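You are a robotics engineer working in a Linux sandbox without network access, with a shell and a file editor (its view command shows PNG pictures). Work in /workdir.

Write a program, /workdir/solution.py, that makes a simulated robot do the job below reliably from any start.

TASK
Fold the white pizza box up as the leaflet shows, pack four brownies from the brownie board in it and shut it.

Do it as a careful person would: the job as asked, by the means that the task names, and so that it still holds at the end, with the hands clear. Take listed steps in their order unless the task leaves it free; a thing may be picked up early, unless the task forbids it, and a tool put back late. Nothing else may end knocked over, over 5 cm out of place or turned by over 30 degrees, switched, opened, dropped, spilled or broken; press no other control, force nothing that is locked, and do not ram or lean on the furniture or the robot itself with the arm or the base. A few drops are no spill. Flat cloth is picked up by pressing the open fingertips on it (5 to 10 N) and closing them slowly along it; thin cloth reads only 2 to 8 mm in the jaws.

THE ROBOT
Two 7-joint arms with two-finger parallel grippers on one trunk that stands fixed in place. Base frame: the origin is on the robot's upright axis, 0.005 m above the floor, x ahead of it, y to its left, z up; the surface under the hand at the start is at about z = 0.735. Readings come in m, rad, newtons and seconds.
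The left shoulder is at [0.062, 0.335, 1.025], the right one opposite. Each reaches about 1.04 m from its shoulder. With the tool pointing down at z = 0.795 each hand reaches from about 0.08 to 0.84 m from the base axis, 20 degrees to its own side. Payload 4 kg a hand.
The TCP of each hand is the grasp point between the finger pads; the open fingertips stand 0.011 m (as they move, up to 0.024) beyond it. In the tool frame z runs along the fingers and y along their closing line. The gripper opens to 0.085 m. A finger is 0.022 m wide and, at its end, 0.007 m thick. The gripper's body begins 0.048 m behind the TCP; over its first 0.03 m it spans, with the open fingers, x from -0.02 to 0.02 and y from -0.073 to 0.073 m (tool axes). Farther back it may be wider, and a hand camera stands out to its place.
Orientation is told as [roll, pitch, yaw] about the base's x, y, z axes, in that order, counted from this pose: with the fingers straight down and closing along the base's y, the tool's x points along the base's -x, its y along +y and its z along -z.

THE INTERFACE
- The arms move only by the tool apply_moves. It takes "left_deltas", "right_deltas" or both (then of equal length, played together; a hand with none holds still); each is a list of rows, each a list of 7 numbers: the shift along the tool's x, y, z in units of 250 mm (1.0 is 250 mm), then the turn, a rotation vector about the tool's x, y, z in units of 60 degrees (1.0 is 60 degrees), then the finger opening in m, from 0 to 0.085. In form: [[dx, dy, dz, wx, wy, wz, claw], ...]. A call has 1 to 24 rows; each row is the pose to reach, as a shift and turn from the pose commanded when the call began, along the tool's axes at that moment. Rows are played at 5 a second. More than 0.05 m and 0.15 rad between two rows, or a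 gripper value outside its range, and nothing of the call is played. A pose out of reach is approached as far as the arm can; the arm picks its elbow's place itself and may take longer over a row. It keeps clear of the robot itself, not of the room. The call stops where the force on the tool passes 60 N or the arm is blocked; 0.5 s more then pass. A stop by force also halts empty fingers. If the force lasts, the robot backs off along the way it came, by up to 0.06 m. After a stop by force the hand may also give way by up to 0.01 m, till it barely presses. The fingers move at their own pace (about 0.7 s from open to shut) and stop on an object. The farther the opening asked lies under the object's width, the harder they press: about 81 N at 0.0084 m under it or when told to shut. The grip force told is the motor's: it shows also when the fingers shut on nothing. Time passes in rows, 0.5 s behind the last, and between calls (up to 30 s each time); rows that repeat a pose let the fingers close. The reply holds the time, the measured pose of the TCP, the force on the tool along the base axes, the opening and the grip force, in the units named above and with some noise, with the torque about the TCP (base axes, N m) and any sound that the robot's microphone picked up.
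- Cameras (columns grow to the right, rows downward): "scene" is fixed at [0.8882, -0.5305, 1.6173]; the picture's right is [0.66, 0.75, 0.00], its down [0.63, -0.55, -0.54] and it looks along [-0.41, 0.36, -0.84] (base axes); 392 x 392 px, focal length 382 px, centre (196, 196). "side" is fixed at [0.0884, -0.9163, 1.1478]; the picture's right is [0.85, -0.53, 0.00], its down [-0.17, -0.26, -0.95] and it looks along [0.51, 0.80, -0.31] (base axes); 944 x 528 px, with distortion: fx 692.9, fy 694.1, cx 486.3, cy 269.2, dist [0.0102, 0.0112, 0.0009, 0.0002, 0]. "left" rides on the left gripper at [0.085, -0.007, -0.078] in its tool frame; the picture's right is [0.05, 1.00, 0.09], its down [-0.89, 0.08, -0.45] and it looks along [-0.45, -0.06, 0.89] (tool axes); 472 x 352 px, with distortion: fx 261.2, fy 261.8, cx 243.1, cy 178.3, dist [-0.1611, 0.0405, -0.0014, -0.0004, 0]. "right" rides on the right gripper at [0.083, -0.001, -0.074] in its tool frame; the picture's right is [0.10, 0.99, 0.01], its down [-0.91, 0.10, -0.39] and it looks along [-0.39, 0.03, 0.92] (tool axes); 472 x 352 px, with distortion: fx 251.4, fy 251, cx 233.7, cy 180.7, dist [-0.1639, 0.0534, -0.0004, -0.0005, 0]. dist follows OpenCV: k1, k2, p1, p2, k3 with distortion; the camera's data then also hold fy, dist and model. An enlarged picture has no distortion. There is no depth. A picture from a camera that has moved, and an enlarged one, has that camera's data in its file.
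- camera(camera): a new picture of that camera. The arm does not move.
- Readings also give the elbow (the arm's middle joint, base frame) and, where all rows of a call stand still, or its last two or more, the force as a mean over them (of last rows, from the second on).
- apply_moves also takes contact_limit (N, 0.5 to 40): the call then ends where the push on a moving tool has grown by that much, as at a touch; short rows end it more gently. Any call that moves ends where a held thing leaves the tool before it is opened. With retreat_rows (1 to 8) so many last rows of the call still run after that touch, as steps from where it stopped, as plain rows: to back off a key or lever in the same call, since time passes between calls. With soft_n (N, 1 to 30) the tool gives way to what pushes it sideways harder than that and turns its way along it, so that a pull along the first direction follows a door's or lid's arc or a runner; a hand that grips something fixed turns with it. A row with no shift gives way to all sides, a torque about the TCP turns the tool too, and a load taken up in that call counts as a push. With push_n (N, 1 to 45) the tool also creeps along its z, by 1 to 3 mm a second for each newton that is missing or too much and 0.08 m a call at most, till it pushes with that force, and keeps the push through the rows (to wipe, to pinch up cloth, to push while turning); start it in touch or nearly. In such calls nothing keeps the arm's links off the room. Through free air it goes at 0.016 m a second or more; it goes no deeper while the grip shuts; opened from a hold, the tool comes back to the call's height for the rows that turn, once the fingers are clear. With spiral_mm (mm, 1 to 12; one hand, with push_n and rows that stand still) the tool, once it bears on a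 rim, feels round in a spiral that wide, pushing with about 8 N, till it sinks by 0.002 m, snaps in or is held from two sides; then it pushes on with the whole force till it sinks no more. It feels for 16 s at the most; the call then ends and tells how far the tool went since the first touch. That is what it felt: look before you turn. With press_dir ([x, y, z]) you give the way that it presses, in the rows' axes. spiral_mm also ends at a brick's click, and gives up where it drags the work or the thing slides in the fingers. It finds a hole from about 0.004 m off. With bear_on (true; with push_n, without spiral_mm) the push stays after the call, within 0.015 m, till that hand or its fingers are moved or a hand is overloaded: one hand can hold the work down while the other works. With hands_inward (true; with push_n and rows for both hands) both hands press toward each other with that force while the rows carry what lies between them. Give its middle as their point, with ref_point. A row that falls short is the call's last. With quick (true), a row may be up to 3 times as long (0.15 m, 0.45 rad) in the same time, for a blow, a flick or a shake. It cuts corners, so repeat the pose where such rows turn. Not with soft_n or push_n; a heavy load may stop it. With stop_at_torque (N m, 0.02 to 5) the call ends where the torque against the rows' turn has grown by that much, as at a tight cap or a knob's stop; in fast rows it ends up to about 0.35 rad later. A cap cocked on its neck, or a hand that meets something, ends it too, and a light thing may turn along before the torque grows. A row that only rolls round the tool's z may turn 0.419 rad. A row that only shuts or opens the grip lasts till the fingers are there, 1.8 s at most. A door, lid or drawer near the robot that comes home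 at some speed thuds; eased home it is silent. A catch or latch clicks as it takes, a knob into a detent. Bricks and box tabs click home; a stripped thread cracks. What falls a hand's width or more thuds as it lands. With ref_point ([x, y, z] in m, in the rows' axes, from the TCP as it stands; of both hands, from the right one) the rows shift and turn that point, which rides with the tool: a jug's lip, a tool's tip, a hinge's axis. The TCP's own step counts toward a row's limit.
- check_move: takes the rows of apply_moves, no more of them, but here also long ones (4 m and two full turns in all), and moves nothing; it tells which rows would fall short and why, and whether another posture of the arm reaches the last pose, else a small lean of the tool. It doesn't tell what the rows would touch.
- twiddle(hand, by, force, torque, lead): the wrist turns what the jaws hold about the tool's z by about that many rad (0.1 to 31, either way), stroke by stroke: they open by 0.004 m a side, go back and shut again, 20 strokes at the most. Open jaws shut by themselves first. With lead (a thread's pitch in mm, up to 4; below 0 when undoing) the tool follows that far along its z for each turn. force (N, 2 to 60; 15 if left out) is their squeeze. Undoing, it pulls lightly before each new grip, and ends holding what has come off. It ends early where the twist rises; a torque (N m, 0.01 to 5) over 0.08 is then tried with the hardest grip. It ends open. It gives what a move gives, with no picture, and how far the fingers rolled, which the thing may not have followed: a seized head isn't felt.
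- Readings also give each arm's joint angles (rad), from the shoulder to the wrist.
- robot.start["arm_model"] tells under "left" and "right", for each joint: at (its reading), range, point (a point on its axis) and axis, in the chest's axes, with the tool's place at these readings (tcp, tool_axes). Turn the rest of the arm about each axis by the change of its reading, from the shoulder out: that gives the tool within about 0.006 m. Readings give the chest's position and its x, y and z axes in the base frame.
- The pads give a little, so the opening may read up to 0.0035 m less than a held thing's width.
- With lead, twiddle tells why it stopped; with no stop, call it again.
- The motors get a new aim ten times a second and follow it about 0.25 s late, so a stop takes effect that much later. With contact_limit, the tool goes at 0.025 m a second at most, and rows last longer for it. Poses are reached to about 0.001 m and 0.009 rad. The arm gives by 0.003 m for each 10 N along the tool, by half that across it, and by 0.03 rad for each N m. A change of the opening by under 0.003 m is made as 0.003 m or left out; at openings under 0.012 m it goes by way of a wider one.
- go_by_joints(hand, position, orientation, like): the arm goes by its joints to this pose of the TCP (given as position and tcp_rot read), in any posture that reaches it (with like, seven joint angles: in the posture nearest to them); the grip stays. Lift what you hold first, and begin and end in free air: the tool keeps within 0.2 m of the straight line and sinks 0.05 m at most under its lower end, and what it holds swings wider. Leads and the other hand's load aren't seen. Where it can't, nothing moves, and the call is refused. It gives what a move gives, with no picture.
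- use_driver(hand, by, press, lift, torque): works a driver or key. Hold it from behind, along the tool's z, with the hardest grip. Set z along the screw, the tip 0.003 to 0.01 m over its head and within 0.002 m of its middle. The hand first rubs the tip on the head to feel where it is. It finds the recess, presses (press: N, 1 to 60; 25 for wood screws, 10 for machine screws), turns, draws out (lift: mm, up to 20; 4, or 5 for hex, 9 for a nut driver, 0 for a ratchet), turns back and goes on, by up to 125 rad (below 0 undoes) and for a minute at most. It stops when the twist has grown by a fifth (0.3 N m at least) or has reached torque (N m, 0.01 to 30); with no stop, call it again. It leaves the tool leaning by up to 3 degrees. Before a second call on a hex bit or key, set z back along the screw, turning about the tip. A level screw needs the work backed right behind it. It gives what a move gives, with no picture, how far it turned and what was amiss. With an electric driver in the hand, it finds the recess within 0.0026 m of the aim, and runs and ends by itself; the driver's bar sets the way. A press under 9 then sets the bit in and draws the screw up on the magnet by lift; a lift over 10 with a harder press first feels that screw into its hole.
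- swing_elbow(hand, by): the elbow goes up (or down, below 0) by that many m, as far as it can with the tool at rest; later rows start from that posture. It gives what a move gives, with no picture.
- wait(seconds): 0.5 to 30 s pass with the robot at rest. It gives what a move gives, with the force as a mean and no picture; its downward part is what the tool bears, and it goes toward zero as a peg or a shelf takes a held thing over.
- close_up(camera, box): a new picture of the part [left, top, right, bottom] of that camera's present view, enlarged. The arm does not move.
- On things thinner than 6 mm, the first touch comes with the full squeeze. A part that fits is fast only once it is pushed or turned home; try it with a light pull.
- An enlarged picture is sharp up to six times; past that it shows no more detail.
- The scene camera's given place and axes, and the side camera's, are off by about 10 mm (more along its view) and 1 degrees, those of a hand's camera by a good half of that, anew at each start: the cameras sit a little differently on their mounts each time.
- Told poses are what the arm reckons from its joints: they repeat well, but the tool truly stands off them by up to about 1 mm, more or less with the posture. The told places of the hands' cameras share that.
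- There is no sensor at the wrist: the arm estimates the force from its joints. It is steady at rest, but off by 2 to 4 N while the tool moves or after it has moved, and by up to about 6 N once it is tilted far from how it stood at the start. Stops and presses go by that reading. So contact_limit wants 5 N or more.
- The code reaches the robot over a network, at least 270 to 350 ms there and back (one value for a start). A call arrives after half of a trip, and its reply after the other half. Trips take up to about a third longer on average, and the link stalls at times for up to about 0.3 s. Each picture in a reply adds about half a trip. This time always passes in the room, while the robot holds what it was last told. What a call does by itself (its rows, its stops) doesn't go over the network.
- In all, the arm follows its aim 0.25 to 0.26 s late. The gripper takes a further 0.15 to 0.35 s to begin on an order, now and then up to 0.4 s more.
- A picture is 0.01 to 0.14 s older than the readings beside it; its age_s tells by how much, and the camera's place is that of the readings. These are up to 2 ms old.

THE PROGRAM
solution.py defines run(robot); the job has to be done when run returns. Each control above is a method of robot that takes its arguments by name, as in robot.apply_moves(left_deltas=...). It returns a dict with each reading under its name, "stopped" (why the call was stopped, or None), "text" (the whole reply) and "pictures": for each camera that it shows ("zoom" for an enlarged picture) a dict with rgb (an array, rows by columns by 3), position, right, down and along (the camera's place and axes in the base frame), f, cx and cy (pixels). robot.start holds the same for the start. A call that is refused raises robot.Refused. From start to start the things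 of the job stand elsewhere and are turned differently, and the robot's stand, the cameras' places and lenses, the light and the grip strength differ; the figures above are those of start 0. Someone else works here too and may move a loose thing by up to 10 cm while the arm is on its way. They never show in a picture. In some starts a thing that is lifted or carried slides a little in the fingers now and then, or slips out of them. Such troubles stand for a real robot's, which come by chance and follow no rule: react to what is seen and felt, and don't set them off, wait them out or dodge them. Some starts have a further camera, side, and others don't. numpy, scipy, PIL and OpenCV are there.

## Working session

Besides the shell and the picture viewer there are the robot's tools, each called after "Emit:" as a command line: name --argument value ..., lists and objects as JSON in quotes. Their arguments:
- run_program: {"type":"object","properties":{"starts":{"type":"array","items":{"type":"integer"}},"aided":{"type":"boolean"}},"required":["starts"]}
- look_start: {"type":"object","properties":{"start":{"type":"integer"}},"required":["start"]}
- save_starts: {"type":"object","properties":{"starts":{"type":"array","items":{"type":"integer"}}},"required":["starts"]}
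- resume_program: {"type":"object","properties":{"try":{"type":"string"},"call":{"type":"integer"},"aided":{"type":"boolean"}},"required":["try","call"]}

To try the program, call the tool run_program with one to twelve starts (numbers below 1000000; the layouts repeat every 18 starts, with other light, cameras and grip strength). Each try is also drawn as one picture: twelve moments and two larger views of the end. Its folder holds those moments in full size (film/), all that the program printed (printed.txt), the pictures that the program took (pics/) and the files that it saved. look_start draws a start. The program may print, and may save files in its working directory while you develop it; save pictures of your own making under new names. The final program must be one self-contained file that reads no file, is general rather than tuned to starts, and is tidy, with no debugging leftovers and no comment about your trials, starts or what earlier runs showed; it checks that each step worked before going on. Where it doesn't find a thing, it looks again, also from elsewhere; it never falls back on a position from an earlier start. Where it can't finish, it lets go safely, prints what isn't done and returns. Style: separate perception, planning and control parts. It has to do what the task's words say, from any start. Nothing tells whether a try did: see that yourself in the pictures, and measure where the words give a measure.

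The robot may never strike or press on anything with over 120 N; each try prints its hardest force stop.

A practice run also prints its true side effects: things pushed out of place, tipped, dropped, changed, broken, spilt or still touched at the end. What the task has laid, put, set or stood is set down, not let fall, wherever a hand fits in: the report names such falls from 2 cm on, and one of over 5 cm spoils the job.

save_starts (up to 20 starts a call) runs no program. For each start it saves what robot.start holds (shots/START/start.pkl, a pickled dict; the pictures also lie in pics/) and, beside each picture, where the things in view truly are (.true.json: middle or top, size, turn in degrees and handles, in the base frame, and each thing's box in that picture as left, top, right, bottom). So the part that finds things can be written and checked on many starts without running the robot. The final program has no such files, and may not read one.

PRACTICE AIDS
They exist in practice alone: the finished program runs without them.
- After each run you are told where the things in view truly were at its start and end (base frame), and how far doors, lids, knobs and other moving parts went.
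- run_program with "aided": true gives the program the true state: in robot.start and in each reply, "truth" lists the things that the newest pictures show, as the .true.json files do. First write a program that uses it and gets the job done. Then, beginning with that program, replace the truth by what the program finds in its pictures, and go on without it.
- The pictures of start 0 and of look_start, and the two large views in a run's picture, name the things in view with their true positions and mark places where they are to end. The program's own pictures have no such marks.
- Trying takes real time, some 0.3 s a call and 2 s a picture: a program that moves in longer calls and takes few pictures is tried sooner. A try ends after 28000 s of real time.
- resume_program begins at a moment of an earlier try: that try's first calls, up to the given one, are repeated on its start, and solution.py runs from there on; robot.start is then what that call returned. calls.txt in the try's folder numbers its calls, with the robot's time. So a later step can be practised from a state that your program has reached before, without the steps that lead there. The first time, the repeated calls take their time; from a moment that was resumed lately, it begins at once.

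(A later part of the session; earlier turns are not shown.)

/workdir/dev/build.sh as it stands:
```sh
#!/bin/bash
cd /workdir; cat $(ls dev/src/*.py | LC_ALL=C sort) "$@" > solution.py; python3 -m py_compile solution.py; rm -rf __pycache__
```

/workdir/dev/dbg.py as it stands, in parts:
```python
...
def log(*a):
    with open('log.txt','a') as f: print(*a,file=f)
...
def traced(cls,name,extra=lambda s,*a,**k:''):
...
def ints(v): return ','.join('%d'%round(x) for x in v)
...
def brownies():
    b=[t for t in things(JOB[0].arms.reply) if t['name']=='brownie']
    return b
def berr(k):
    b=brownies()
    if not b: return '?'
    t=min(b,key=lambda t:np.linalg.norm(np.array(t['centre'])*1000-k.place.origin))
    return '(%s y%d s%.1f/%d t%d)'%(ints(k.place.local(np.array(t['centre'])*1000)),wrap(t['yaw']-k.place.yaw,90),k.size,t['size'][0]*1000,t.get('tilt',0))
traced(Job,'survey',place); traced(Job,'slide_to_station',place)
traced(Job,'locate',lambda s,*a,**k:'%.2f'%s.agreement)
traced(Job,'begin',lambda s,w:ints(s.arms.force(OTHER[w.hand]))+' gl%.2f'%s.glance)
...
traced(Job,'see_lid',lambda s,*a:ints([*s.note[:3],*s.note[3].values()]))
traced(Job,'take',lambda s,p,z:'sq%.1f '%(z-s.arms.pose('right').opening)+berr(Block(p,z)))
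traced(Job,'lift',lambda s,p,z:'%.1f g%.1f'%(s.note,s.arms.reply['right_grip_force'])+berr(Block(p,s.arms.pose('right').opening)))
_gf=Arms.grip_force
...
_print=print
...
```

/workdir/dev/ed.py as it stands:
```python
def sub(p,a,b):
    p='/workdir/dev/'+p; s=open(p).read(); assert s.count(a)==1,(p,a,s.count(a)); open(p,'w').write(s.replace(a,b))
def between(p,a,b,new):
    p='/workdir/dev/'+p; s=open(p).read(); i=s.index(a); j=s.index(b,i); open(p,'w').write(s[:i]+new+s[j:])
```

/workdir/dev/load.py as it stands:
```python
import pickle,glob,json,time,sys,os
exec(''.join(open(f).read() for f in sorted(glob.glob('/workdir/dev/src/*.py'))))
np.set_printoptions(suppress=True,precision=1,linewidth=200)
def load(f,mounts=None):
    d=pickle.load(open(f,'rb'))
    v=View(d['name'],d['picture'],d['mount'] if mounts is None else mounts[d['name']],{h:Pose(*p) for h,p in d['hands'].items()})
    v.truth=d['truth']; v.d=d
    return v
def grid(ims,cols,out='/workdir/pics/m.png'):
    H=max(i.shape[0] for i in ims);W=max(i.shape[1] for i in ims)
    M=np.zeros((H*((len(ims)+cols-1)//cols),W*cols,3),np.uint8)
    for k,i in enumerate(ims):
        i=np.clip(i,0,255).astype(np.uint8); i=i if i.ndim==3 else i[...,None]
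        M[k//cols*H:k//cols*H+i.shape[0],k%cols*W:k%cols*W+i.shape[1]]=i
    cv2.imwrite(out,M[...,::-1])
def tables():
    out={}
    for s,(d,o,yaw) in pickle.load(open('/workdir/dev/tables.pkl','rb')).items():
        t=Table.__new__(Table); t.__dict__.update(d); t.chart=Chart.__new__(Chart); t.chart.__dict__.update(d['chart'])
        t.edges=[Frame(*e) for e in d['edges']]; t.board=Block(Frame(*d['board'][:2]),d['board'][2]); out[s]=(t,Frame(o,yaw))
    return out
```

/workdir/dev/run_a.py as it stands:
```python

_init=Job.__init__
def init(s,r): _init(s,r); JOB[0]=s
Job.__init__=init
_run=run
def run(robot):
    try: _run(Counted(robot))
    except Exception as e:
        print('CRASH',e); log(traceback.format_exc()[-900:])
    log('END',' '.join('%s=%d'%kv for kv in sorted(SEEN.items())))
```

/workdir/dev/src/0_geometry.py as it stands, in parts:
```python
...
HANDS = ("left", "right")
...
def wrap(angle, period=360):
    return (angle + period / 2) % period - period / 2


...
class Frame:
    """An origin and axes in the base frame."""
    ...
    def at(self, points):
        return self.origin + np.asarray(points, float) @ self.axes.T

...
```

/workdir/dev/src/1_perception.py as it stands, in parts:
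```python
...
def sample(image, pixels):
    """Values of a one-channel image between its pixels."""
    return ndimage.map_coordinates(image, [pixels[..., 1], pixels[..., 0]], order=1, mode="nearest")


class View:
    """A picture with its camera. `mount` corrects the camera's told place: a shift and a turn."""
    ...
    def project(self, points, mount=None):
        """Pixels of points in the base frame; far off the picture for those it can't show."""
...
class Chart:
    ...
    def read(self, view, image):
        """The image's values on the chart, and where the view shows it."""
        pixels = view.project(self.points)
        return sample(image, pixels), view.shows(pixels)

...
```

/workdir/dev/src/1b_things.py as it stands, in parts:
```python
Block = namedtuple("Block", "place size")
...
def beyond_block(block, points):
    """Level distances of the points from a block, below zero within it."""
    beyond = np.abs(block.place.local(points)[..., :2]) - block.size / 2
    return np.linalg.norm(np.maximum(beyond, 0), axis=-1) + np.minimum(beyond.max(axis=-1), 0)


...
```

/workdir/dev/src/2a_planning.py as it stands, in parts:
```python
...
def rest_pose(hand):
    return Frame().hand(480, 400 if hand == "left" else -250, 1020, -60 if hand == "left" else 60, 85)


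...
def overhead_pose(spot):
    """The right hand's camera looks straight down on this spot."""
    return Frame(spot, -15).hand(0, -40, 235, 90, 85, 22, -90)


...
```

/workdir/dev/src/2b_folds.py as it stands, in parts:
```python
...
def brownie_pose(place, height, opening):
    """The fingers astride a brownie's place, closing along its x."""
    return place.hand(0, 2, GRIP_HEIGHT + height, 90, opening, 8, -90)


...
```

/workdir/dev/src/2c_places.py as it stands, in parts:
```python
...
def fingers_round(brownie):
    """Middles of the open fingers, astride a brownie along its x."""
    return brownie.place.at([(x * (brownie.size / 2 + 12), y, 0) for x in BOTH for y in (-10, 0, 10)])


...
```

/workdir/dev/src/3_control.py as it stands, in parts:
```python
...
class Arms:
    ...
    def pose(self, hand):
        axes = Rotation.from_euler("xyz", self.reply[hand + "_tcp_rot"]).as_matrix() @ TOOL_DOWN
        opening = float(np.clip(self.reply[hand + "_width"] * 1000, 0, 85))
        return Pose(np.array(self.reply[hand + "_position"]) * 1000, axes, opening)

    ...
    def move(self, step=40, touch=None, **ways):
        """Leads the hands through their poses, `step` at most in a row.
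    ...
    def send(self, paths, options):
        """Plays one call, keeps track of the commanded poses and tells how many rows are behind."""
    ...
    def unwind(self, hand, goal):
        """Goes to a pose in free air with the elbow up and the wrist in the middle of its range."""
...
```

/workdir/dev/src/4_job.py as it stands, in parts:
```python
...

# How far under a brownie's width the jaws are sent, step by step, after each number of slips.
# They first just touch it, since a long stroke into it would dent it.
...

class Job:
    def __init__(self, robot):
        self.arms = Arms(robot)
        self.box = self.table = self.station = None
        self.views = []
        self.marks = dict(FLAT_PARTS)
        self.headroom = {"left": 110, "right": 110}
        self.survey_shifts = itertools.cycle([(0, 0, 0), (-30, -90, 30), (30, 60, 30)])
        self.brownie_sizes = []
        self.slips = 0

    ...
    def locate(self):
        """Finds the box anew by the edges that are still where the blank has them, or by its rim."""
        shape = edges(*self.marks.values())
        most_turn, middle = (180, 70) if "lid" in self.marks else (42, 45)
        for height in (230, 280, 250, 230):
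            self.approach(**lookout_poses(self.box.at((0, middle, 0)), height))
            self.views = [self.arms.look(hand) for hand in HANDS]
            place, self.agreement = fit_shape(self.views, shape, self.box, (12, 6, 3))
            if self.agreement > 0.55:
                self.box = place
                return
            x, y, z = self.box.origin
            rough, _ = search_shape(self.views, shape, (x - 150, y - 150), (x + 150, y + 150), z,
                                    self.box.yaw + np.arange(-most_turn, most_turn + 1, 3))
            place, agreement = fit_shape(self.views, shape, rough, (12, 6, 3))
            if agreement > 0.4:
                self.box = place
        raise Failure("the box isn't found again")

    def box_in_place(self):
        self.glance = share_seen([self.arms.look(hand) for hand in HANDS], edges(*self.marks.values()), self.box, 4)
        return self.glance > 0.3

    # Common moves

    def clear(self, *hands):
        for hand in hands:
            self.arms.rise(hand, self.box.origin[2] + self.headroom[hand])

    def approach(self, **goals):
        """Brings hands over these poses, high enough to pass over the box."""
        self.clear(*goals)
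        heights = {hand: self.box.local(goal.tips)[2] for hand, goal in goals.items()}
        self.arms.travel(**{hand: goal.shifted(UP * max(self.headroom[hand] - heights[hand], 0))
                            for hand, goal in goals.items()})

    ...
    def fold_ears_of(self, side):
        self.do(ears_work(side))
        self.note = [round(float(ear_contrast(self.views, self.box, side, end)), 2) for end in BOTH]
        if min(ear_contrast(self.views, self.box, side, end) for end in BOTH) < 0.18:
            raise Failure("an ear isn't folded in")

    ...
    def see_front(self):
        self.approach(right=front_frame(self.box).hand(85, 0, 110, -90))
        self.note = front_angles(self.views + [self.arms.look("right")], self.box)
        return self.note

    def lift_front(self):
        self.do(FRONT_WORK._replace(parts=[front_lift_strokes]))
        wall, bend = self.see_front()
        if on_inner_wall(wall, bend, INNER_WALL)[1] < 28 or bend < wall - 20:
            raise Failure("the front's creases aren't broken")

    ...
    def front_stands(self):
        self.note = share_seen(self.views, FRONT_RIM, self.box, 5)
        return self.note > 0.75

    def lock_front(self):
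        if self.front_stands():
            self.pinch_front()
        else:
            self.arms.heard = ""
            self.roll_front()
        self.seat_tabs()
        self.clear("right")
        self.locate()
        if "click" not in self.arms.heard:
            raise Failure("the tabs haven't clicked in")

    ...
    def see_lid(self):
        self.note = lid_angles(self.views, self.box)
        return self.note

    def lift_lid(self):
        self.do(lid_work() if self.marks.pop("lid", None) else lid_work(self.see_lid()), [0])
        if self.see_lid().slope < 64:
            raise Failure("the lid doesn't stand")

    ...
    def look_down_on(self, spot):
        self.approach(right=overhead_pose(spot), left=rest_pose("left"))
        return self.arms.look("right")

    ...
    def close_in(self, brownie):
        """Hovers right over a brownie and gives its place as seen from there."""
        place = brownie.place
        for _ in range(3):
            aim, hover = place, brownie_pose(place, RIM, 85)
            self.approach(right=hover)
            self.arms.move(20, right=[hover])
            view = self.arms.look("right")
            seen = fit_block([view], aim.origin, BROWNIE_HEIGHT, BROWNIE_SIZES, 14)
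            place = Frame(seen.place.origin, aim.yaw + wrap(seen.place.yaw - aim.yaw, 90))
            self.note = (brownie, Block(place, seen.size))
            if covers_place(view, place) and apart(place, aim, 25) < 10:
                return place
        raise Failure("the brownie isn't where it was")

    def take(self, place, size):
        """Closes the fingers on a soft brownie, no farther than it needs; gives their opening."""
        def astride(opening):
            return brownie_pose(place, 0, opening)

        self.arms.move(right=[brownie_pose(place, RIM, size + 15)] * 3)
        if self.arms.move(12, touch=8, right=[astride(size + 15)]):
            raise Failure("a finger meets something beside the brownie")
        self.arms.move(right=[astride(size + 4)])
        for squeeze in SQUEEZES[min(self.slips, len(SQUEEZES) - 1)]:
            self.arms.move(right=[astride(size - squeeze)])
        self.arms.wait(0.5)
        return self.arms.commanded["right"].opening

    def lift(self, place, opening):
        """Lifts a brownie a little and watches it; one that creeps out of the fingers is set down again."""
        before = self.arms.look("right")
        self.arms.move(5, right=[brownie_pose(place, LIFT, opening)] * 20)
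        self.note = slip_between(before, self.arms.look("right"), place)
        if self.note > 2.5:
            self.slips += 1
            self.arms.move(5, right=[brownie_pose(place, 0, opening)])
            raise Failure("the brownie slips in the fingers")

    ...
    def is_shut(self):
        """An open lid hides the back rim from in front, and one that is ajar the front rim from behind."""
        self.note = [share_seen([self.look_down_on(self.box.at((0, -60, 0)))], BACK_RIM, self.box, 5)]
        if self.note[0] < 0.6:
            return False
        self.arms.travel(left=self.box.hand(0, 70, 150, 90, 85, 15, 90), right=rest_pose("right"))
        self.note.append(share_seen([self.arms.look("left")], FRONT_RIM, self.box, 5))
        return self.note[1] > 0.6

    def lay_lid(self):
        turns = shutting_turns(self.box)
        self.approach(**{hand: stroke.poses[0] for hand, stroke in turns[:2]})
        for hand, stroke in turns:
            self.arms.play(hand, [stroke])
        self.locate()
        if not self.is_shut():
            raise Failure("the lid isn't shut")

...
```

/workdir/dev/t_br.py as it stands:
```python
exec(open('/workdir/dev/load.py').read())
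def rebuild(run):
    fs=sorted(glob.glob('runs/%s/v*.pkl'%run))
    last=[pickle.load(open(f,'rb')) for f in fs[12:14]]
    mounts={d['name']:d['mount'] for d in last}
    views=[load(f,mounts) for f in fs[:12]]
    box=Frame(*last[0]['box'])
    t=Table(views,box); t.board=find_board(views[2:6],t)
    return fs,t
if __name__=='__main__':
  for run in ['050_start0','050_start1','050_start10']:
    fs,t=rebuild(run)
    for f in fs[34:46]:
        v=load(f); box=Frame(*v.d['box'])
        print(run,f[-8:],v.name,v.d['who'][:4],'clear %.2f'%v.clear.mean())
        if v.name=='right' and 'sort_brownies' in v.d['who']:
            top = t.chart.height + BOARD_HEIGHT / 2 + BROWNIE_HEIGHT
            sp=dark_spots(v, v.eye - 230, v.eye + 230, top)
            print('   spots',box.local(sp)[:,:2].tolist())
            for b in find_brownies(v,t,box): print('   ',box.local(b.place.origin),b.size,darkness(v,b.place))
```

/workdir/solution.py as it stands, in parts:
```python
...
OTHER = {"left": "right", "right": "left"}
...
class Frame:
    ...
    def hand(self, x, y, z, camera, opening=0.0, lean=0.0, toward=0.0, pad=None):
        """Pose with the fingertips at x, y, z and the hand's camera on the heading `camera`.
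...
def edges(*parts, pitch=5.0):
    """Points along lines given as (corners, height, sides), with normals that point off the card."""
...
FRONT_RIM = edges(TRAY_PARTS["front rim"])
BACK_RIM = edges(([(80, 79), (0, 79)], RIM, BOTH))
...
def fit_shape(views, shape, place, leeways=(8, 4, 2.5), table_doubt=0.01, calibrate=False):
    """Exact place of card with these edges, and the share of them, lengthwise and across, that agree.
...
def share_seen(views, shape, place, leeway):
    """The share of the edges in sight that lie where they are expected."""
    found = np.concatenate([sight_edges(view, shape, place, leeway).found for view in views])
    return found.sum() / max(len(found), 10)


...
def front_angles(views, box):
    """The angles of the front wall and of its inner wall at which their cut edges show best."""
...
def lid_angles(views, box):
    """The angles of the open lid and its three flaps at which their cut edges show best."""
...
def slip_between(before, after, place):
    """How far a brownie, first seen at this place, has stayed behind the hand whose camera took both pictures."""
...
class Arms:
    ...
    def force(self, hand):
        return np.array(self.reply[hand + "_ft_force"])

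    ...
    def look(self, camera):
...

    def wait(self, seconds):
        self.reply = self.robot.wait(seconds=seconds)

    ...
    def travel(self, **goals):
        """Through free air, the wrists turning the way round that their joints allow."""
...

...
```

Emit:
resume_program --try "131_start76" --call 399

```text
start 76: the program ran to its end; ended at 847 s after 1 calls; force stops 0; side effects: brownie broken; brownie is still touched; picture: runs/140_start76/film.png
truly, at the start (base frame, m): white pizza box middle [0.48, 0.111, 0.742], turned -115.0 degrees; brownie middle [0.436, -0.258, 0.766], turned 90.0 degrees; white pizza box inside top [0.481, 0.11, 0.744], turned -115.0 degrees; brownie middle [0.517, -0.233, 0.766], turned 20.0 degrees; brownie middle [0.548, -0.327, 0.766], turned 18.0 degrees; brownie middle [0.45, -0.334, 0.766], turned 149.0 degrees; brownie board middle [0.492, -0.274, 0.747], turned 10.0 degrees; white pizza box right side middle [0.434, 0.013, 0.742], turned to 0.0 degrees (shut 90.0, open 0.0); white pizza box front wall middle [0.391, 0.153, 0.742], turned to -0.0 degrees (shut 90.0, open 0.0); white pizza box wall top middle [0.369, 0.164, 0.742], turned to -0.0 degrees (shut 90.0, open 0.0); white pizza box right front ear middle [0.343, 0.056, 0.742], turned to -0.0 degrees (shut 90.0, open 0.0); white pizza box back wall middle [0.569, 0.069, 0.742], turned to -0.0 degrees (shut 90.0, open 0.0); white pizza box inner wall middle [0.346, 0.174, 0.742], turned to 0.0 degrees (shut 90.0, open 0.0); white pizza box right back ear middle [0.522, -0.029, 0.742], turned to 0.0 degrees (shut 90.0, open 0.0); white pizza box left side middle [0.526, 0.209, 0.742], turned to 0.0 degrees (shut 90.0,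 open 0.0); white pizza box left front ear middle [0.435, 0.251, 0.742], turned to -0.0 degrees (shut 90.0, open 0.0)
truly, at the end (base frame, m): white pizza box middle [0.458, 0.171, 0.742], turned -27.0 degrees; brownie middle [0.444, 0.221, 0.757], turned 152.0 degrees; white pizza box inside top [0.459, 0.173, 0.744], turned -27.0 degrees; brownie middle [0.506, 0.188, 0.757], turned 63.0 degrees; brownie middle [0.416, 0.167, 0.757], turned 63.0 degrees; brownie middle [0.479, -0.328, 0.766], turned 18.0 degrees; brownie board middle [0.492, -0.274, 0.747], turned 10.0 degrees; white pizza box lid flap middle [0.525, 0.301, 0.917], turned to 49.2 degrees (shut 90.0, open 0.0); white pizza box left lid wing middle [0.441, 0.314, 0.842], turned to 93.8 degrees (shut 90.0, open 0.0); white pizza box lid middle [0.52, 0.29, 0.834], turned to 39.9 degrees (shut 90.0, open 0.0); white pizza box right lid wing middle [0.585, 0.24, 0.842], turned to 92.7 degrees (shut 90.0, open 0.0); box leaflet middle [0.782, -0.345, 0.874], turned -86.0 degrees; white pizza box left back ear middle [0.436, 0.264, 0.764], turned to 92.5 degrees (shut 90.0, open 0.0); white pizza box back wall middle [0.502, 0.255, 0.754], turned to 32.8 degrees (shut 90.0, open 0.0); white pizza box right back ear middle [0.547, 0.206, 0.764], turned to 92.5 degrees (shut 90.0, open 0.0); white pizza box left side middle [0.381, 0.211, 0.764], turned to 88.5 degrees (shut 90.0, open 0.0)
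truly, parts that move: white pizza box right side turns from 90 (shut) to 0 (open) degrees: 0 at the start, 0 to 140.9 on the way, 88.6 at the end; white pizza box front wall turns from 90 (shut) to 0 (open) degrees: -0 at the start, -0 to 91.7 on the way, 89.4 at the end; white pizza box wall top turns from 90 (shut) to 0 (open) degrees: -0 at the start, -0 to 98.9 on the way, 80.2 at the end; white pizza box right front ear turns from 90 (shut) to 0 (open) degrees: -0 at the start, -13.6 to 142.6 on the way, 89.5 at the end; white pizza box back wall turns from 90 (shut) to 0 (open) degrees: -0 at the start, -0.4 to 82.7 on the way, 32.8 at the end; white pizza box inner wall turns from 90 (shut) to 0 (open) degrees: 0 at the start, 0 to 109.4 on the way, 98.7 at the end; white pizza box right back ear turns from 90 (shut) to 0 (open) degrees: 0 at the start, -13.6 to 172 on the way, 92.5 at the end; white pizza box left side turns from 90 (shut) to 0 (open) degrees: 0 at the start, 0 to 137.9 on the way, 88.5 at the end
(840.8, [0.106, 0.696, 0.293, 1.904, -0.506, 0.686, 2.41], [0.4793, -0.329, 0.7776], 0.0492, 0.3)
(846.5, [0.106, 0.695, 0.295, 1.904, -0.504, 0.688, 2.409], [0.4789, -0.329, 0.7786], 0.0444, 0.9)
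['time: 846.5', "right joints allow a turn about the tool's z of: [6.109, -2.094]"]
```

```bash
cd /workdir; cat > /tmp/w.py <<'EOF'
import sys
__name__='x'
exec(open('/workdir/dev/t_br.py').read())
ims=[]
for run,ks in (('131_start76',(64,65,66,71,72,73)),('131_start76',(78,79,80,92,93,94))):
    row=[]
    for k in ks:
        v=load('runs/%s/v%03d.pkl'%(run,k))
        row.append(cv2.resize(v.rgb[190:352,165:325].astype(np.uint8),None,fx=1.6,fy=1.6,interpolation=cv2.INTER_CUBIC))
    ims.append(np.hstack(row))
v=load('runs/131_start76/v097.pkl'); b=Frame(*v.d['box'])
x,y=np.meshgrid(np.arange(-70,70,0.2),np.arange(70,-60,-0.2)); P=b.at(np.stack([x,y,x*0+27],-1)); px=v.project(P)
im=np.stack([sample(v.rgb[...,c],px) for c in range(3)],-1); im=np.clip(im*2.2,0,255).astype(np.uint8)
cv2.imwrite('pics/m.png',im[...,::-1])
EOF
python3 /tmp/w.py
```

```text
(no output)
```

View /workdir/pics/m.png

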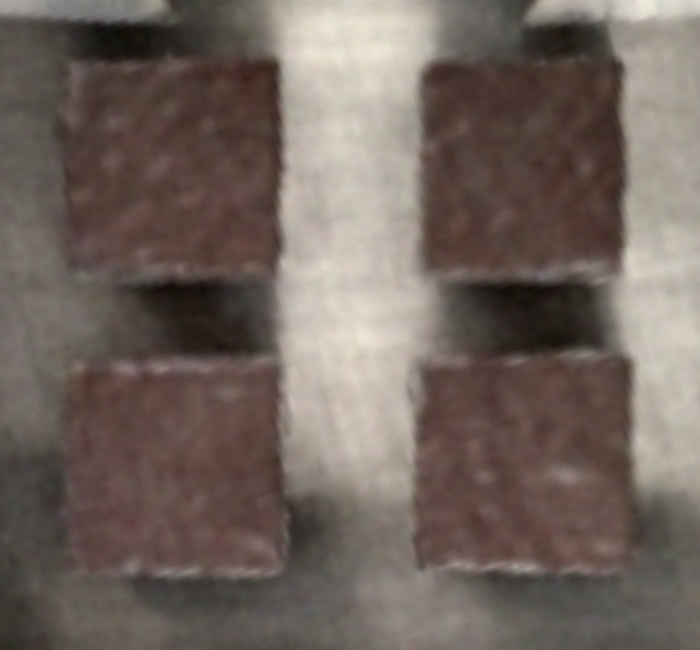

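```bash
cd /workdir; cat > dev/run_x.py <<'EOF'

import collections,time
def run(robot):
    j=JOB[0]=Job(robot); A=j.arms
    B=[np.array(t['centre'])*1000 for t in brownies()]; size0=brownies()[0]['size'][0]*1000
    j.box=Frame((500,100,B[0][2]-24))
    def near(p): return min(brownies(),key=lambda t:np.linalg.norm(np.array(t['centre'])*1000-p))
    def plc(t,y): return Frame([*np.array(t['centre'][:2])*1000,t['foot_top_z'][0]*1000],y+wrap(t['yaw']-y,90))
    def wid(pl):
        r=robot.camera(camera='right'); A.reply=dict(A.reply,truth=r.get('truth')); v=View('right',r['pictures']['right'],A.mounts['right'],{h:A.pose(h) for h in HANDS}); xs=np.arange(-30,30.1,0.2)
        g=np.mean([sample(v.rgb[...,0]-0.8*v.rgb[...,2],v.project(pl.at([(x,y,24) for x in xs]))) for y in range(8,19)],0)
        d=np.gradient(ndimage.gaussian_filter1d(g,2))
        return xs[215+np.argmax(d[215:])]-xs[np.argmin(d[:85])]
    axes=[]
    for k in (0,1):
        for p in B:
            y=wrap(near(p)['yaw']+60,90)-60+90*k; pl=plc(near(p),y)
            if min(beyond_block(Block(plc(near(o),0),size0),fingers_round(Block(pl,size0+8))).min() for o in B if o is not p)>5: axes.append([p,y,None])
    A.move(right=[A.commanded['right']]); A.unwind('right',rest_pose('right'))
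    P=lambda q,h=0:brownie_pose(pl,h,size-q)
    def S(p):
        A.send({'right':[p]},{}); T['left']+=bool(A.reply['stopped'])
        return '%.0f:%.0f'%(10*(size-A.pose('right').opening),10*A.reply['right_grip_force'])+'!'*bool(A.reply['stopped'])
    R={n:collections.Counter() for n in PATS}; D={n:[] for n in PATS}; names=itertools.cycle(PATS); ax=itertools.cycle(axes); fresh=True; t0=time.time()
    for block in range(BLOCKS):
        if fresh:
            a=next(ax); j.approach(right=overhead_pose(a[0])); r=robot.camera(camera='right'); A.reply=dict(A.reply,truth=r.get('truth'))
            pl=plc(near(a[0]),a[1]); size=size0; j.approach(right=P(-22,45)); A.move(12,right=[P(-22)]*3); s1=wid(pl)
            if a[2] is None: a[2]=s1
            size=size0+min(s1-a[2]+0.2,0); fresh=False
        name=next(names); T=R[name]; h,qs=PATS[name]; e=[]
        for k in range(4):
            r=0.2*np.sin(block*4+k); A.move(12,right=[P(-4+r,h)]); e.append('>'.join(S(P(q+r,h)) for q in qs)); T['n']+=1
            T['q']+=size-A.pose('right').opening; T['g']+=min(A.reply['right_grip_force'],6)
        A.move(4,right=[P(qs[-1]+r,h+8)]*12); sl=pl.origin[2]+8-plc(near(pl.origin),0).origin[2]; T['slip']+=int(sl>2.5)
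        A.move(4,right=[P(qs[-1]+r,h)]*2+[P(-22,h)]*2+[P(-22)]*2); pl=plc(near(pl.origin),a[1]); a[0][:2]=pl.origin[:2]; s=wid(pl)
        log(name,*e,'sl%.1f [%.1f]'%(sl,s-s1),int(time.time()-t0))
        if s<s1-0.9: D[name].append(round(float(s1-s),1)); fresh=True
    for n,T in R.items(): _print(n,T['n'],'q%.1f g%.1f'%(T['q']/T['n'],T['g']/T['n']),'left',T['left'],'slip',T['slip'],D[n])
EOF
cat > /tmp/p.py <<'EOF'
PATS={'small':(0,(1,3.1)),'near':(0,(-0.5,1.6)),'smallH':(7,(1,3.1)),'nearH':(7,(-0.5,1.6))}; BLOCKS=100
EOF
dev/build.sh dev/dbg.py /tmp/p.py dev/run_x.py
```

```text
(no output)
```

Emit:
run_program --starts '[55,76,74,54]' --aided true

```text
start 55: the program ran to its end; ended at 2483 s after 1543 calls; force stops 0; side effects: the hand isn't clear of brownie; picture: runs/141_start55/film.png
truly, at the start (base frame, m): white pizza box middle [0.596, 0.148, 0.742], turned -106.0 degrees; brownie middle [0.547, -0.199, 0.765], turned -112.0 degrees; white pizza box inside top [0.598, 0.147, 0.743], turned -106.0 degrees; brownie middle [0.508, -0.282, 0.765], turned -115.0 degrees; brownie middle [0.492, -0.153, 0.765], turned 117.0 degrees; brownie middle [0.406, -0.209, 0.765], turned 57.0 degrees; brownie board middle [0.494, -0.2, 0.746], turned -39.0 degrees; white pizza box front wall middle [0.501, 0.174, 0.742], turned to -0.0 degrees (shut 90.0, open 0.0); white pizza box wall top middle [0.477, 0.181, 0.742], turned to -0.0 degrees (shut 90.0, open 0.0); white pizza box inner wall middle [0.454, 0.188, 0.742], turned to 0.0 degrees (shut 90.0, open 0.0); white pizza box left front ear middle [0.529, 0.279, 0.742], turned to -0.0 degrees (shut 90.0, open 0.0); white pizza box right front ear middle [0.47, 0.071, 0.742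], turned to -0.0 degrees (shut 90.0, open 0.0); white pizza box left side middle [0.625, 0.252, 0.742], turned to 0.0 degrees (shut 90.0, open 0.0); white pizza box right side middle [0.567, 0.044, 0.742], turned to 0.0 degrees (shut 90.0, open 0.0); white pizza box back wall middle [0.691, 0.121, 0.742], turned to -0.0 degrees (shut 90.0, open 0.0); white pizza box left back ear middle [0.719, 0.225, 0.742], turned to 0.0 degrees (shut 90.0, open 0.0)
truly, at the end (base frame, m): white pizza box middle [0.596, 0.148, 0.742], turned -106.0 degrees; brownie middle [0.558, -0.197, 0.765], turned -112.0 degrees; white pizza box inside top [0.598, 0.147, 0.743], turned -106.0 degrees; brownie middle [0.519, -0.28, 0.765], turned -115.0 degrees; brownie middle [0.494, -0.15, 0.765], turned 117.0 degrees; brownie middle [0.411, -0.211, 0.765], turned 57.0 degrees; brownie board middle [0.494, -0.2, 0.746], turned -39.0 degrees; white pizza box right side middle [0.567, 0.044, 0.742], turned to 0.0 degrees (shut 90.0, open 0.0); white pizza box right front ear middle [0.47, 0.071, 0.742], turned to -0.0 degrees (shut 90.0, open 0.0); white pizza box right back ear middle [0.661, 0.017, 0.742], turned to 0.0 degrees (shut 90.0, open 0.0); white pizza box front wall middle [0.501, 0.174, 0.742], turned to -0.0 degrees (shut 90.0, open 0.0); white pizza box wall top middle [0.477, 0.181, 0.742], turned to -0.0 degrees (shut 90.0, open 0.0); white pizza box inner wall middle [0.454, 0.188, 0.742], turned to 0.0 degrees (shut 90.0, open 0.0); white pizza box left front ear middle [0.529, 0.279, 0.742], turned to -0.0 degrees (shut 90.0, open 0.0); white pizza box left side middle [0.625, 0.252, 0.742], turned to 0.0 degrees (shut 90.0, open 0.0); white pizza box right lid wing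 middle [0.756, 0.001, 0.742], turned to 0.0 degrees (shut 90.0, open 0.0)
truly, parts that move: white pizza box front wall turns from 90 (shut) to 0 (open) degrees: -0 at the start, -0 to -0 on the way, -0 at the end; white pizza box wall top turns from 90 (shut) to 0 (open) degrees: -0 at the start, -0 to -0 on the way, -0 at the end; white pizza box inner wall turns from 90 (shut) to 0 (open) degrees: 0 at the start, 0 to 0 on the way, 0 at the end; white pizza box left front ear turns from 90 (shut) to 0 (open) degrees: -0 at the start, -0 to -0 on the way, -0 at the end; white pizza box right front ear turns from 90 (shut) to 0 (open) degrees: -0 at the start, -0 to -0 on the way, -0 at the end; white pizza box left side turns from 90 (shut) to 0 (open) degrees: 0 at the start, 0 to 0 on the way, 0 at the end; white pizza box right side turns from 90 (shut) to 0 (open) degrees: 0 at the start, 0 to 0 on the way, 0 at the end; white pizza box back wall turns from 90 (shut) to 0 (open) degrees: -0 at the start, -0 to -0 on the way, -0 at the end
small 100 q3.7 g1.2 left 5 slip 2 [2.6, 2.4, 2.0]
near 100 q1.5 g0.8 left 0 slip 9 []
smallH 100 q3.6 g1.1 left 3 slip 2 [2.6, 1.8, 2.0]
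nearH 100 q1.5 g0.7 left 0 slip 10 []

start 76: the program ran to its end; ended at 2443 s after 1507 calls; force stops 0; side effects: brownie broken; brownie broken; treat board is still touched; picture: runs/141_start76/film.png
truly, at the start (base frame, m): white pizza box middle [0.48, 0.111, 0.742], turned -115.0 degrees; brownie middle [0.436, -0.258, 0.766], turned 90.0 degrees; white pizza box inside top [0.481, 0.11, 0.744], turned -115.0 degrees; brownie middle [0.517, -0.233, 0.766], turned 20.0 degrees; brownie middle [0.548, -0.327, 0.766], turned 18.0 degrees; brownie middle [0.45, -0.334, 0.766], turned 149.0 degrees; brownie board middle [0.492, -0.274, 0.747], turned 10.0 degrees; white pizza box right side middle [0.434, 0.013, 0.742], turned to 0.0 degrees (shut 90.0, open 0.0); white pizza box front wall middle [0.391, 0.153, 0.742], turned to -0.0 degrees (shut 90.0, open 0.0); white pizza box wall top middle [0.369, 0.164, 0.742], turned to -0.0 degrees (shut 90.0, open 0.0); white pizza box right front ear middle [0.343, 0.056, 0.742], turned to -0.0 degrees (shut 90.0, open 0.0); white pizza box back wall middle [0.569, 0.069, 0.742], turned to -0.0 degrees (shut 90.0, open 0.0); white pizza box inner wall middle [0.346, 0.174, 0.742], turned to 0.0 degrees (shut 90.0, open 0.0); white pizza box right back ear middle [0.522, -0.029, 0.742], turned to 0.0 degrees (shut 90.0, open 0.0); white pizza box left side middle [0.526, 0.209, 0.742], turned to 0.0 degrees (shut 90.0, open 0.0); white pizza box left front ear middle [0.435, 0.251, 0.742], turned to -0.0 degrees (shut 90.0, open 0.0)
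truly, at the end (base frame, m): white pizza box middle [0.48, 0.111, 0.742], turned -115.0 degrees; brownie middle [0.455, -0.253, 0.766], turned 90.0 degrees; white pizza box inside top [0.481, 0.11, 0.744], turned -115.0 degrees; brownie middle [0.517, -0.233, 0.766], turned 20.0 degrees; brownie middle [0.548, -0.327, 0.766], turned 18.0 degrees; brownie middle [0.459, -0.338, 0.762], turned 158.0 degrees; brownie board middle [0.492, -0.274, 0.747], turned 10.0 degrees; white pizza box right back ear middle [0.522, -0.029, 0.742], turned to 0.0 degrees (shut 90.0, open 0.0); white pizza box right lid wing middle [0.613, -0.061, 0.742], turned to 0.0 degrees (shut 90.0, open 0.0); white pizza box right side middle [0.434, 0.013, 0.742], turned to 0.0 degrees (shut 90.0, open 0.0); white pizza box right front ear middle [0.343, 0.056, 0.742], turned to -0.0 degrees (shut 90.0, open 0.0); box leaflet middle [0.782, -0.345, 0.874], turned -86.0 degrees; white pizza box back wall middle [0.569, 0.069, 0.742], turned to -0.0 degrees (shut 90.0, open 0.0); white pizza box lid middle [0.653, 0.029, 0.742], turned to 0.0 degrees (shut 90.0, open 0.0); white pizza box front wall middle [0.391, 0.153, 0.742], turned to -0.0 degrees (shut 90.0, open 0.0); white pizza box wall top middle [0.369, 0.164, 0.742], turned to -0.0 degrees (shut 90.0, open 0.0)
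truly, parts that move: white pizza box right side turns from 90 (shut) to 0 (open) degrees: 0 at the start, 0 to 0 on the way, 0 at the end; white pizza box front wall turns from 90 (shut) to 0 (open) degrees: -0 at the start, -0 to -0 on the way, -0 at the end; white pizza box wall top turns from 90 (shut) to 0 (open) degrees: -0 at the start, -0 to -0 on the way, -0 at the end; white pizza box right front ear turns from 90 (shut) to 0 (open) degrees: -0 at the start, -0 to -0 on the way, -0 at the end; white pizza box back wall turns from 90 (shut) to 0 (open) degrees: -0 at the start, -0 to -0 on the way, -0 at the end; white pizza box inner wall turns from 90 (shut) to 0 (open) degrees: 0 at the start, 0 to 0 on the way, 0 at the end; white pizza box right back ear turns from 90 (shut) to 0 (open) degrees: 0 at the start, 0 to 0 on the way, 0 at the end; white pizza box left side turns from 90 (shut) to 0 (open) degrees: 0 at the start, 0 to 0 on the way, 0 at the end
small 100 q3.4 g0.9 left 4 slip 4 []
near 100 q2.1 g0.3 left 0 slip 24 []
smallH 100 q3.2 g0.7 left 0 slip 2 []
nearH 100 q2.3 g0.1 left 0 slip 25 []

start 74: the program ran to its end; ended at 2430 s after 1525 calls; force stops 0; side effects: the hand isn't clear of brownie; picture: runs/141_start74/film.png
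truly, at the start (base frame, m): white pizza box middle [0.477, 0.198, 0.736], turned -92.0 degrees; brownie middle [0.445, -0.039, 0.761], turned -142.0 degrees; white pizza box inside top [0.479, 0.198, 0.737], turned -92.0 degrees; brownie middle [0.419, -0.147, 0.761], turned 60.0 degrees; brownie middle [0.504, -0.207, 0.761], turned -25.0 degrees; brownie middle [0.539, -0.077, 0.761], turned -102.0 degrees; brownie board middle [0.472, -0.126, 0.741], turned 67.0 degrees; box leaflet middle [0.759, -0.16, 0.867], turned -87.0 degrees; white pizza box back wall middle [0.575, 0.195, 0.736], turned to -0.0 degrees (shut 90.0, open 0.0); white pizza box left side middle [0.481, 0.306, 0.736], turned to 0.0 degrees (shut 90.0, open 0.0); white pizza box left back ear middle [0.579, 0.302, 0.736], turned to 0.0 degrees (shut 90.0, open 0.0); white pizza box front wall middle [0.379, 0.202, 0.736], turned to -0.0 degrees (shut 90.0, open 0.0); white pizza box right side middle [0.473, 0.09, 0.736], turned to 0.0 degrees (shut 90.0, open 0.0); white pizza box wall top middle [0.354, 0.203, 0.736], turned to -0.0 degrees (shut 90.0, open 0.0); white pizza box left front ear middle [0.381, 0.31, 0.736], turned to -0.0 degrees (shut 90.0, open 0.0); white pizza box right back ear middle [0.57, 0.087, 0.736], turned to 0.0 degrees (shut 90.0, open 0.0)
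truly, at the end (base frame, m): white pizza box middle [0.477, 0.198, 0.736], turned -92.0 degrees; brownie middle [0.448, -0.036, 0.761], turned -142.0 degrees; white pizza box inside top [0.479, 0.198, 0.737], turned -92.0 degrees; brownie middle [0.421, -0.149, 0.761], turned 60.0 degrees; brownie middle [0.528, -0.196, 0.761], turned -25.0 degrees; brownie middle [0.543, -0.078, 0.761], turned -102.0 degrees; brownie board middle [0.472, -0.126, 0.741], turned 67.0 degrees; white pizza box right back ear middle [0.57, 0.087, 0.736], turned to 0.0 degrees (shut 90.0, open 0.0); white pizza box right side middle [0.473, 0.09, 0.736], turned to 0.0 degrees (shut 90.0, open 0.0); white pizza box right lid wing middle [0.667, 0.093, 0.736], turned to 0.0 degrees (shut 90.0, open 0.0); box leaflet middle [0.759, -0.16, 0.867], turned -87.0 degrees; white pizza box right front ear middle [0.372, 0.094, 0.736], turned to -0.0 degrees (shut 90.0, open 0.0); white pizza box back wall middle [0.575, 0.195, 0.736], turned to -0.0 degrees (shut 90.0, open 0.0); white pizza box lid middle [0.668, 0.191, 0.736], turned to 0.0 degrees (shut 90.0, open 0.0); white pizza box front wall middle [0.379, 0.202, 0.736], turned to -0.0 degrees (shut 90.0, open 0.0); white pizza box left side middle [0.481, 0.306, 0.736], turned to 0.0 degrees (shut 90.0, open 0.0)
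truly, parts that move: white pizza box back wall turns from 90 (shut) to 0 (open) degrees: -0 at the start, -0 to -0 on the way, -0 at the end; white pizza box left side turns from 90 (shut) to 0 (open) degrees: 0 at the start, 0 to 0 on the way, 0 at the end; white pizza box left back ear turns from 90 (shut) to 0 (open) degrees: 0 at the start, 0 to 0 on the way, 0 at the end; white pizza box front wall turns from 90 (shut) to 0 (open) degrees: -0 at the start, -0 to -0 on the way, -0 at the end; white pizza box right side turns from 90 (shut) to 0 (open) degrees: 0 at the start, 0 to 0 on the way, 0 at the end; white pizza box wall top turns from 90 (shut) to 0 (open) degrees: -0 at the start, -0 to -0 on the way, -0 at the end; white pizza box left front ear turns from 90 (shut) to 0 (open) degrees: -0 at the start, -0 to -0 on the way, -0 at the end; white pizza box right back ear turns from 90 (shut) to 0 (open) degrees: 0 at the start, 0 to 0 on the way, 0 at the end
small 100 q3.2 g1.1 left 4 slip 0 [1.0]
near 100 q1.2 g0.7 left 0 slip 11 [1.0]
smallH 100 q3.3 g1.0 left 2 slip 0 [1.2]
nearH 100 q1.2 g0.7 left 0 slip 13 []

start 54: the program ran to its end; ended at 2534 s after 1538 calls; force stops 0; side effects: the hand isn't clear of brownie; picture: runs/141_start54/film.png
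truly, at the start (base frame, m): white pizza box middle [0.529, 0.042, 0.737], turned 9.0 degrees; brownie middle [0.517, -0.35, 0.76], turned 29.0 degrees; white pizza box inside top [0.529, 0.044, 0.738], turned 9.0 degrees; brownie middle [0.427, -0.301, 0.76], turned -126.0 degrees; brownie middle [0.353, -0.324, 0.76], turned -2.0 degrees; brownie middle [0.408, -0.396, 0.76], turned 85.0 degrees; brownie board middle [0.426, -0.348, 0.741], turned -57.0 degrees; white pizza box left side middle [0.422, 0.025, 0.737], turned to 0.0 degrees (shut 90.0, open 0.0); white pizza box left front ear middle [0.439, -0.074, 0.737], turned to -0.0 degrees (shut 90.0, open 0.0); white pizza box left back ear middle [0.407, 0.122, 0.737], turned to 0.0 degrees (shut 90.0, open 0.0); white pizza box front wall middle [0.545, -0.055, 0.737], turned to -0.0 degrees (shut 90.0, open 0.0); white pizza box back wall middle [0.513, 0.14, 0.737], turned to -0.0 degrees (shut 90.0, open 0.0); white pizza box wall top middle [0.549, -0.079, 0.737], turned to -0.0 degrees (shut 90.0, open 0.0); white pizza box left lid wing middle [0.401, 0.218, 0.737], turned to 0.0 degrees (shut 90.0, open 0.0); white pizza box inner wall middle [0.553, -0.103, 0.737], turned to 0.0 degrees (shut 90.0, open 0.0); white pizza box lid middle [0.499, 0.231, 0.737], turned to 0.0 degrees (shut 90.0, open 0.0)
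truly, at the end (base frame, m): white pizza box middle [0.529, 0.042, 0.737], turned 9.0 degrees; brownie middle [0.53, -0.355, 0.748], turned 29.0 degrees; white pizza box inside top [0.529, 0.044, 0.738], turned 9.0 degrees; brownie middle [0.403, -0.324, 0.76], turned -138.0 degrees; brownie middle [0.328, -0.333, 0.76], turned -13.0 degrees; brownie middle [0.369, -0.414, 0.76], turned 71.0 degrees; brownie board middle [0.379, -0.366, 0.741], turned -69.0 degrees; white pizza box left front ear middle [0.439, -0.074, 0.737], turned to -0.0 degrees (shut 90.0, open 0.0); white pizza box inner wall middle [0.553, -0.103, 0.737], turned to 0.0 degrees (shut 90.0, open 0.0); white pizza box wall top middle [0.549, -0.079, 0.737], turned to -0.0 degrees (shut 90.0, open 0.0); white pizza box front wall middle [0.545, -0.055, 0.737], turned to -0.0 degrees (shut 90.0, open 0.0); white pizza box left side middle [0.422, 0.025, 0.737], turned to 0.0 degrees (shut 90.0, open 0.0); white pizza box left back ear middle [0.407, 0.122, 0.737], turned to 0.0 degrees (shut 90.0, open 0.0); white pizza box back wall middle [0.513, 0.14, 0.737], turned to -0.0 degrees (shut 90.0, open 0.0); white pizza box left lid wing middle [0.401, 0.218, 0.737], turned to 0.0 degrees (shut 90.0, open 0.0); white pizza box right front ear middle [0.652, -0.039, 0.737], turned to -0.0 degrees (shut 90.0, open 0.0)
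truly, parts that move: white pizza box left side turns from 90 (shut) to 0 (open) degrees: 0 at the start, 0 to 0 on the way, 0 at the end; white pizza box left front ear turns from 90 (shut) to 0 (open) degrees: -0 at the start, -0 to -0 on the way, -0 at the end; white pizza box left back ear turns from 90 (shut) to 0 (open) degrees: 0 at the start, 0 to 0 on the way, 0 at the end; white pizza box front wall turns from 90 (shut) to 0 (open) degrees: -0 at the start, -0 to -0 on the way, -0 at the end; white pizza box back wall turns from 90 (shut) to 0 (open) degrees: -0 at the start, -0 to -0 on the way, -0 at the end; white pizza box wall top turns from 90 (shut) to 0 (open) degrees: -0 at the start, -0 to -0 on the way, -0 at the end; white pizza box left lid wing turns from 90 (shut) to 0 (open) degrees: 0 at the start, 0 to 0 on the way, 0 at the end; white pizza box inner wall turns from 90 (shut) to 0 (open) degrees: 0 at the start, 0 to 0 on the way, 0 at the end
small 100 q3.2 g1.7 left 3 slip 2 [1.4, 1.0, 1.4]
near 100 q1.5 g0.9 left 3 slip 6 []
smallH 100 q3.4 g1.6 left 2 slip 0 [1.0, 1.2]
nearH 100 q1.6 g1.0 left 0 slip 2 []
```

```bash
cd /workdir; head -14 runs/141_start76/log.txt; awk '{printf "%s", $(NF-1)}' runs/141_start76/log.txt; echo; grep -n "!" runs/141_start76/log.txt; grep -E "\[-[12]\.[0-9]\]" runs/141_start55/log.txt
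```

```text
small 1:5>43:13 11:11>38:4 11:14>34:1! 13:0>13:1 sl8.0 [1.6] 32
near -5:0>27:0 -3:0>-5:1 -3:6>27:1 -3:0>27:2 sl8.0 [1.8] 50
smallH 6:0>34:6 6:0>34:10 6:2>34:10 1:1>29:12 sl0.0 [1.2] 74
nearH -5:0>27:0 -5:1>27:0 -5:2>27:2 -5:7>27:1 sl8.0 [1.6] 91
small 6:1>34:5 6:1>34:10 1:2>34:9 11:1>38:10 sl0.0 [1.6] 114
near -10:1>22:2 1:0>1:6 -10:1>22:1 -10:0>22:0 sl8.0 [1.8] 131
smallH 11:1>11:1 11:0>43:4 11:2>38:9 11:3>38:7 sl2.0 [1.6] 152
nearH -3:1>-3:2 -15:1>18:1 -10:1>18:6 -10:4>18:0 sl8.0 [1.4] 170
small 11:1>38:3 11:0>34:0 6:5>34:4 6:6>34:16 sl1.0 [1.2] 194
near -5:0>22:3 -5:0>27:1 -5:0>27:0 -5:2>22:0 sl8.0 [1.4] 211
smallH 13:1>43:4 13:1>38:9 11:1>38:10 11:2>38:11 sl1.0 [10.6] 235
nearH -5:0>27:0 -5:3>27:0 -3:0>27:6 -3:1>-3:0 sl8.0 [1.2] 253
small 11:1>38:10 11:3>38:10 11:1>34:8 6:7>38:11 sl0.0 [1.4] 278
near -5:5>27:0 -5:0>27:0 -15:0>18:1 -15:0>18:1 sl8.0 [1.0] 296
[1.6][1.8][1.2][1.6][1.6][1.8][1.6][1.4][1.2][1.4][10.6][1.2][1.4][1.0][8.2][1.2][10.4][10.2][0.8][10.8][1.0][10.2][1.2][1.0][10.2][1.6][1.0][0.4][1.6][1.8][1.4][1.4][1.6][1.8][1.4][1.2][1.2][11.0][1.2][1.4][1.2][1.4][1.2][1.0][1.2][10.0][1.2][9.2][1.6][1.2][1.6][1.2][1.2][1.8][0.8][1.8][1.4][1.4][1.4][1.2][1.0][1.0][1.0][8.6][10.2][10.6][1.2][1.0][1.2][1.0][1.4][1.4][1.2][0.8][10.8][10.4][1.2][1.0][10.6][1.0][2.0][1.8][1.6][1.6][10.6][1.6][1.8][1.4][1.6][1.6][11.0][1.4][1.4][1.6][1.0][1.0][1.2][10.4][10.4][1.2]
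1:small 1:5>43:13 11:11>38:4 11:14>34:1! 13:0>13:1 sl8.0 [1.6] 32
29:small 1:3!>38:10 13:1>13:0 13:0>43:10 13:0>43:10 sl1.0 [1.6] 683
49:small 11:0>38:16 6:1>43:14 6:0>34:1! 13:0>38:13 sl1.0 [1.6] 1116
81:small -3:7!>27:2 6:0>38:5 6:1>34:20 6:1>34:17 sl1.0 [2.0] 1858
smallH 6:10>39:10 6:3>36:0! 10:2>43:6 10:1>39:11 sl4.0 [-2.6] 187
smallH 6:7>28:0! 10:2>10:0 10:1>10:0 10:0>39:18 sl2.0 [-1.8] 720
small 6:7>36:1! 2:0>36:7 2:0>28:7 10:0>10:0 sl8.0 [-2.6] 880
small 10:16>36:11 6:7>36:1! 13:1>43:10 13:4>13:1 sl8.0 [-2.4] 1189
smallH 10:1>39:4 6:4>36:0! 13:0>39:8 10:0>10:0 sl8.0 [-2.0] 1935
small 13:3>39:12 10:10>36:9 6:6>47:9 6:0>43:11 sl0.0 [-2.0] 2507
```

```bash
cd /workdir; cat > /tmp/e.py <<'EOF'
exec(open('dev/ed.py').read())
J='src/4_job.py'
between(J,"# How far under a brownie's width","\n\nclass Job",'''# The steps by which the jaws close into a brownie, after each number of slips.
# The first only touches it, since a long stroke into it would dent it.
SQUEEZES = ((0.7, 2.5), (1.3, 2.5), (1, 4.8), (1, 2.5, 2.5), (1, 3.7, 3.9), (1, 3.9, 4.2), (1, 3.9, 4.2), (1, 4.1, 4.4))
''')
between(J,'        for squeeze in SQUEEZES','    def lift(self','''        width = size
        for step in SQUEEZES[min(self.slips, len(SQUEEZES) - 1)]:
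            self.arms.move(right=[astride(width - step)])
            width = self.arms.pose("right").opening
        self.arms.wait(0.5)
        return self.arms.commanded["right"].opening

''')
sub(J,'''            place, self.agreement = fit_shape(self.views, shape, self.box, (12, 6, 3))
            if self.agreement > 0.55:''','''            place, agreement = fit_shape(self.views, shape, self.box, (12, 6, 3))
            if agreement > 0.55:''')
between(J,'        self.glance = share_seen','\n    # Common moves','''        views = [self.arms.look(hand) for hand in HANDS]
        return share_seen(views, edges(*self.marks.values()), self.box, 4) > 0.3
''')
between(J,'        self.note = [round(float(ear_contrast','        if min(ear_contrast','')
between(J,'        self.note = front_angles','\n    def lift_front','''        return front_angles(self.views + [self.arms.look("right")], self.box)
''')
between(J,'        self.note = share_seen(self.views, FRONT_RIM','\n    def lock_front','''        return share_seen(self.views, FRONT_RIM, self.box, 5) > 0.75
''')
between(J,'        self.note = lid_angles','\n    def lift_lid','''        return lid_angles(self.views, self.box)
''')
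sub(J,'            self.note = (brownie, Block(place, seen.size))\n','')
sub(J,'''        self.note = slip_between(before, self.arms.look("right"), place)
        if self.note > 2.5:''','''        if slip_between(before, self.arms.look("right"), place) > 2.5:''')
between(J,'        self.note = [share_seen([self.look_down_on','\n    def lay_lid','''        if share_seen([self.look_down_on(self.box.at((0, -60, 0)))], BACK_RIM, self.box, 5) < 0.6:
            return False
        self.arms.travel(left=self.box.hand(0, 70, 150, 90, 85, 15, 90), right=rest_pose("right"))
        return share_seen([self.arms.look("left")], FRONT_RIM, self.box, 5) > 0.6
''')
D='dbg.py'
between(D,"traced(Job,'locate'","traced(Job,'take'",'''import collections
LAST=collections.defaultdict(lambda:collections.deque([-9,-9],2))
def noted(name):
    f=globals()[name]
    def g(*a,**k): r=f(*a,**k); LAST[name].append(r); return r
    globals()[name]=g
for n in ('fit_shape','share_seen','ear_contrast','front_angles','lid_angles','slip_between','fit_block','side_angle'): noted(n)
traced(Job,'locate',lambda s,*a,**k:'%.2f'%LAST['fit_shape'][-1][1])
traced(Job,'begin',lambda s,w:ints(s.arms.force(OTHER[w.hand]))+' gl%.2f'%LAST['share_seen'][-1])
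for n,m,k in (('raise_side','side_angle',1),('fold_ears_of','ear_contrast',0),('see_front','front_angles',1),('front_stands','share_seen',1),('is_shut','share_seen',0)):
    traced(Job,n,lambda s,*a,m=m,k=k:np.round(list(LAST[m])[k:],2).ravel().tolist())
traced(Job,'close_in',lambda s,b:berr(b)+berr(LAST['fit_block'][-1]))
traced(Job,'see_lid',lambda s,*a:ints([*LAST['lid_angles'][-1][:3],*LAST['lid_angles'][-1][3].values()]))
''')
sub(D,"(s.note,s.arms.reply","(LAST['slip_between'][-1],s.arms.reply")
EOF
python3 /tmp/e.py; grep -n "note\b\|glance\|self.agreement" dev/src/*.py dev/dbg.py; dev/build.sh dev/dbg.py dev/run_a.py; python3 -c "exec(open('solution.py').read())"
```

```text
(no output)
```

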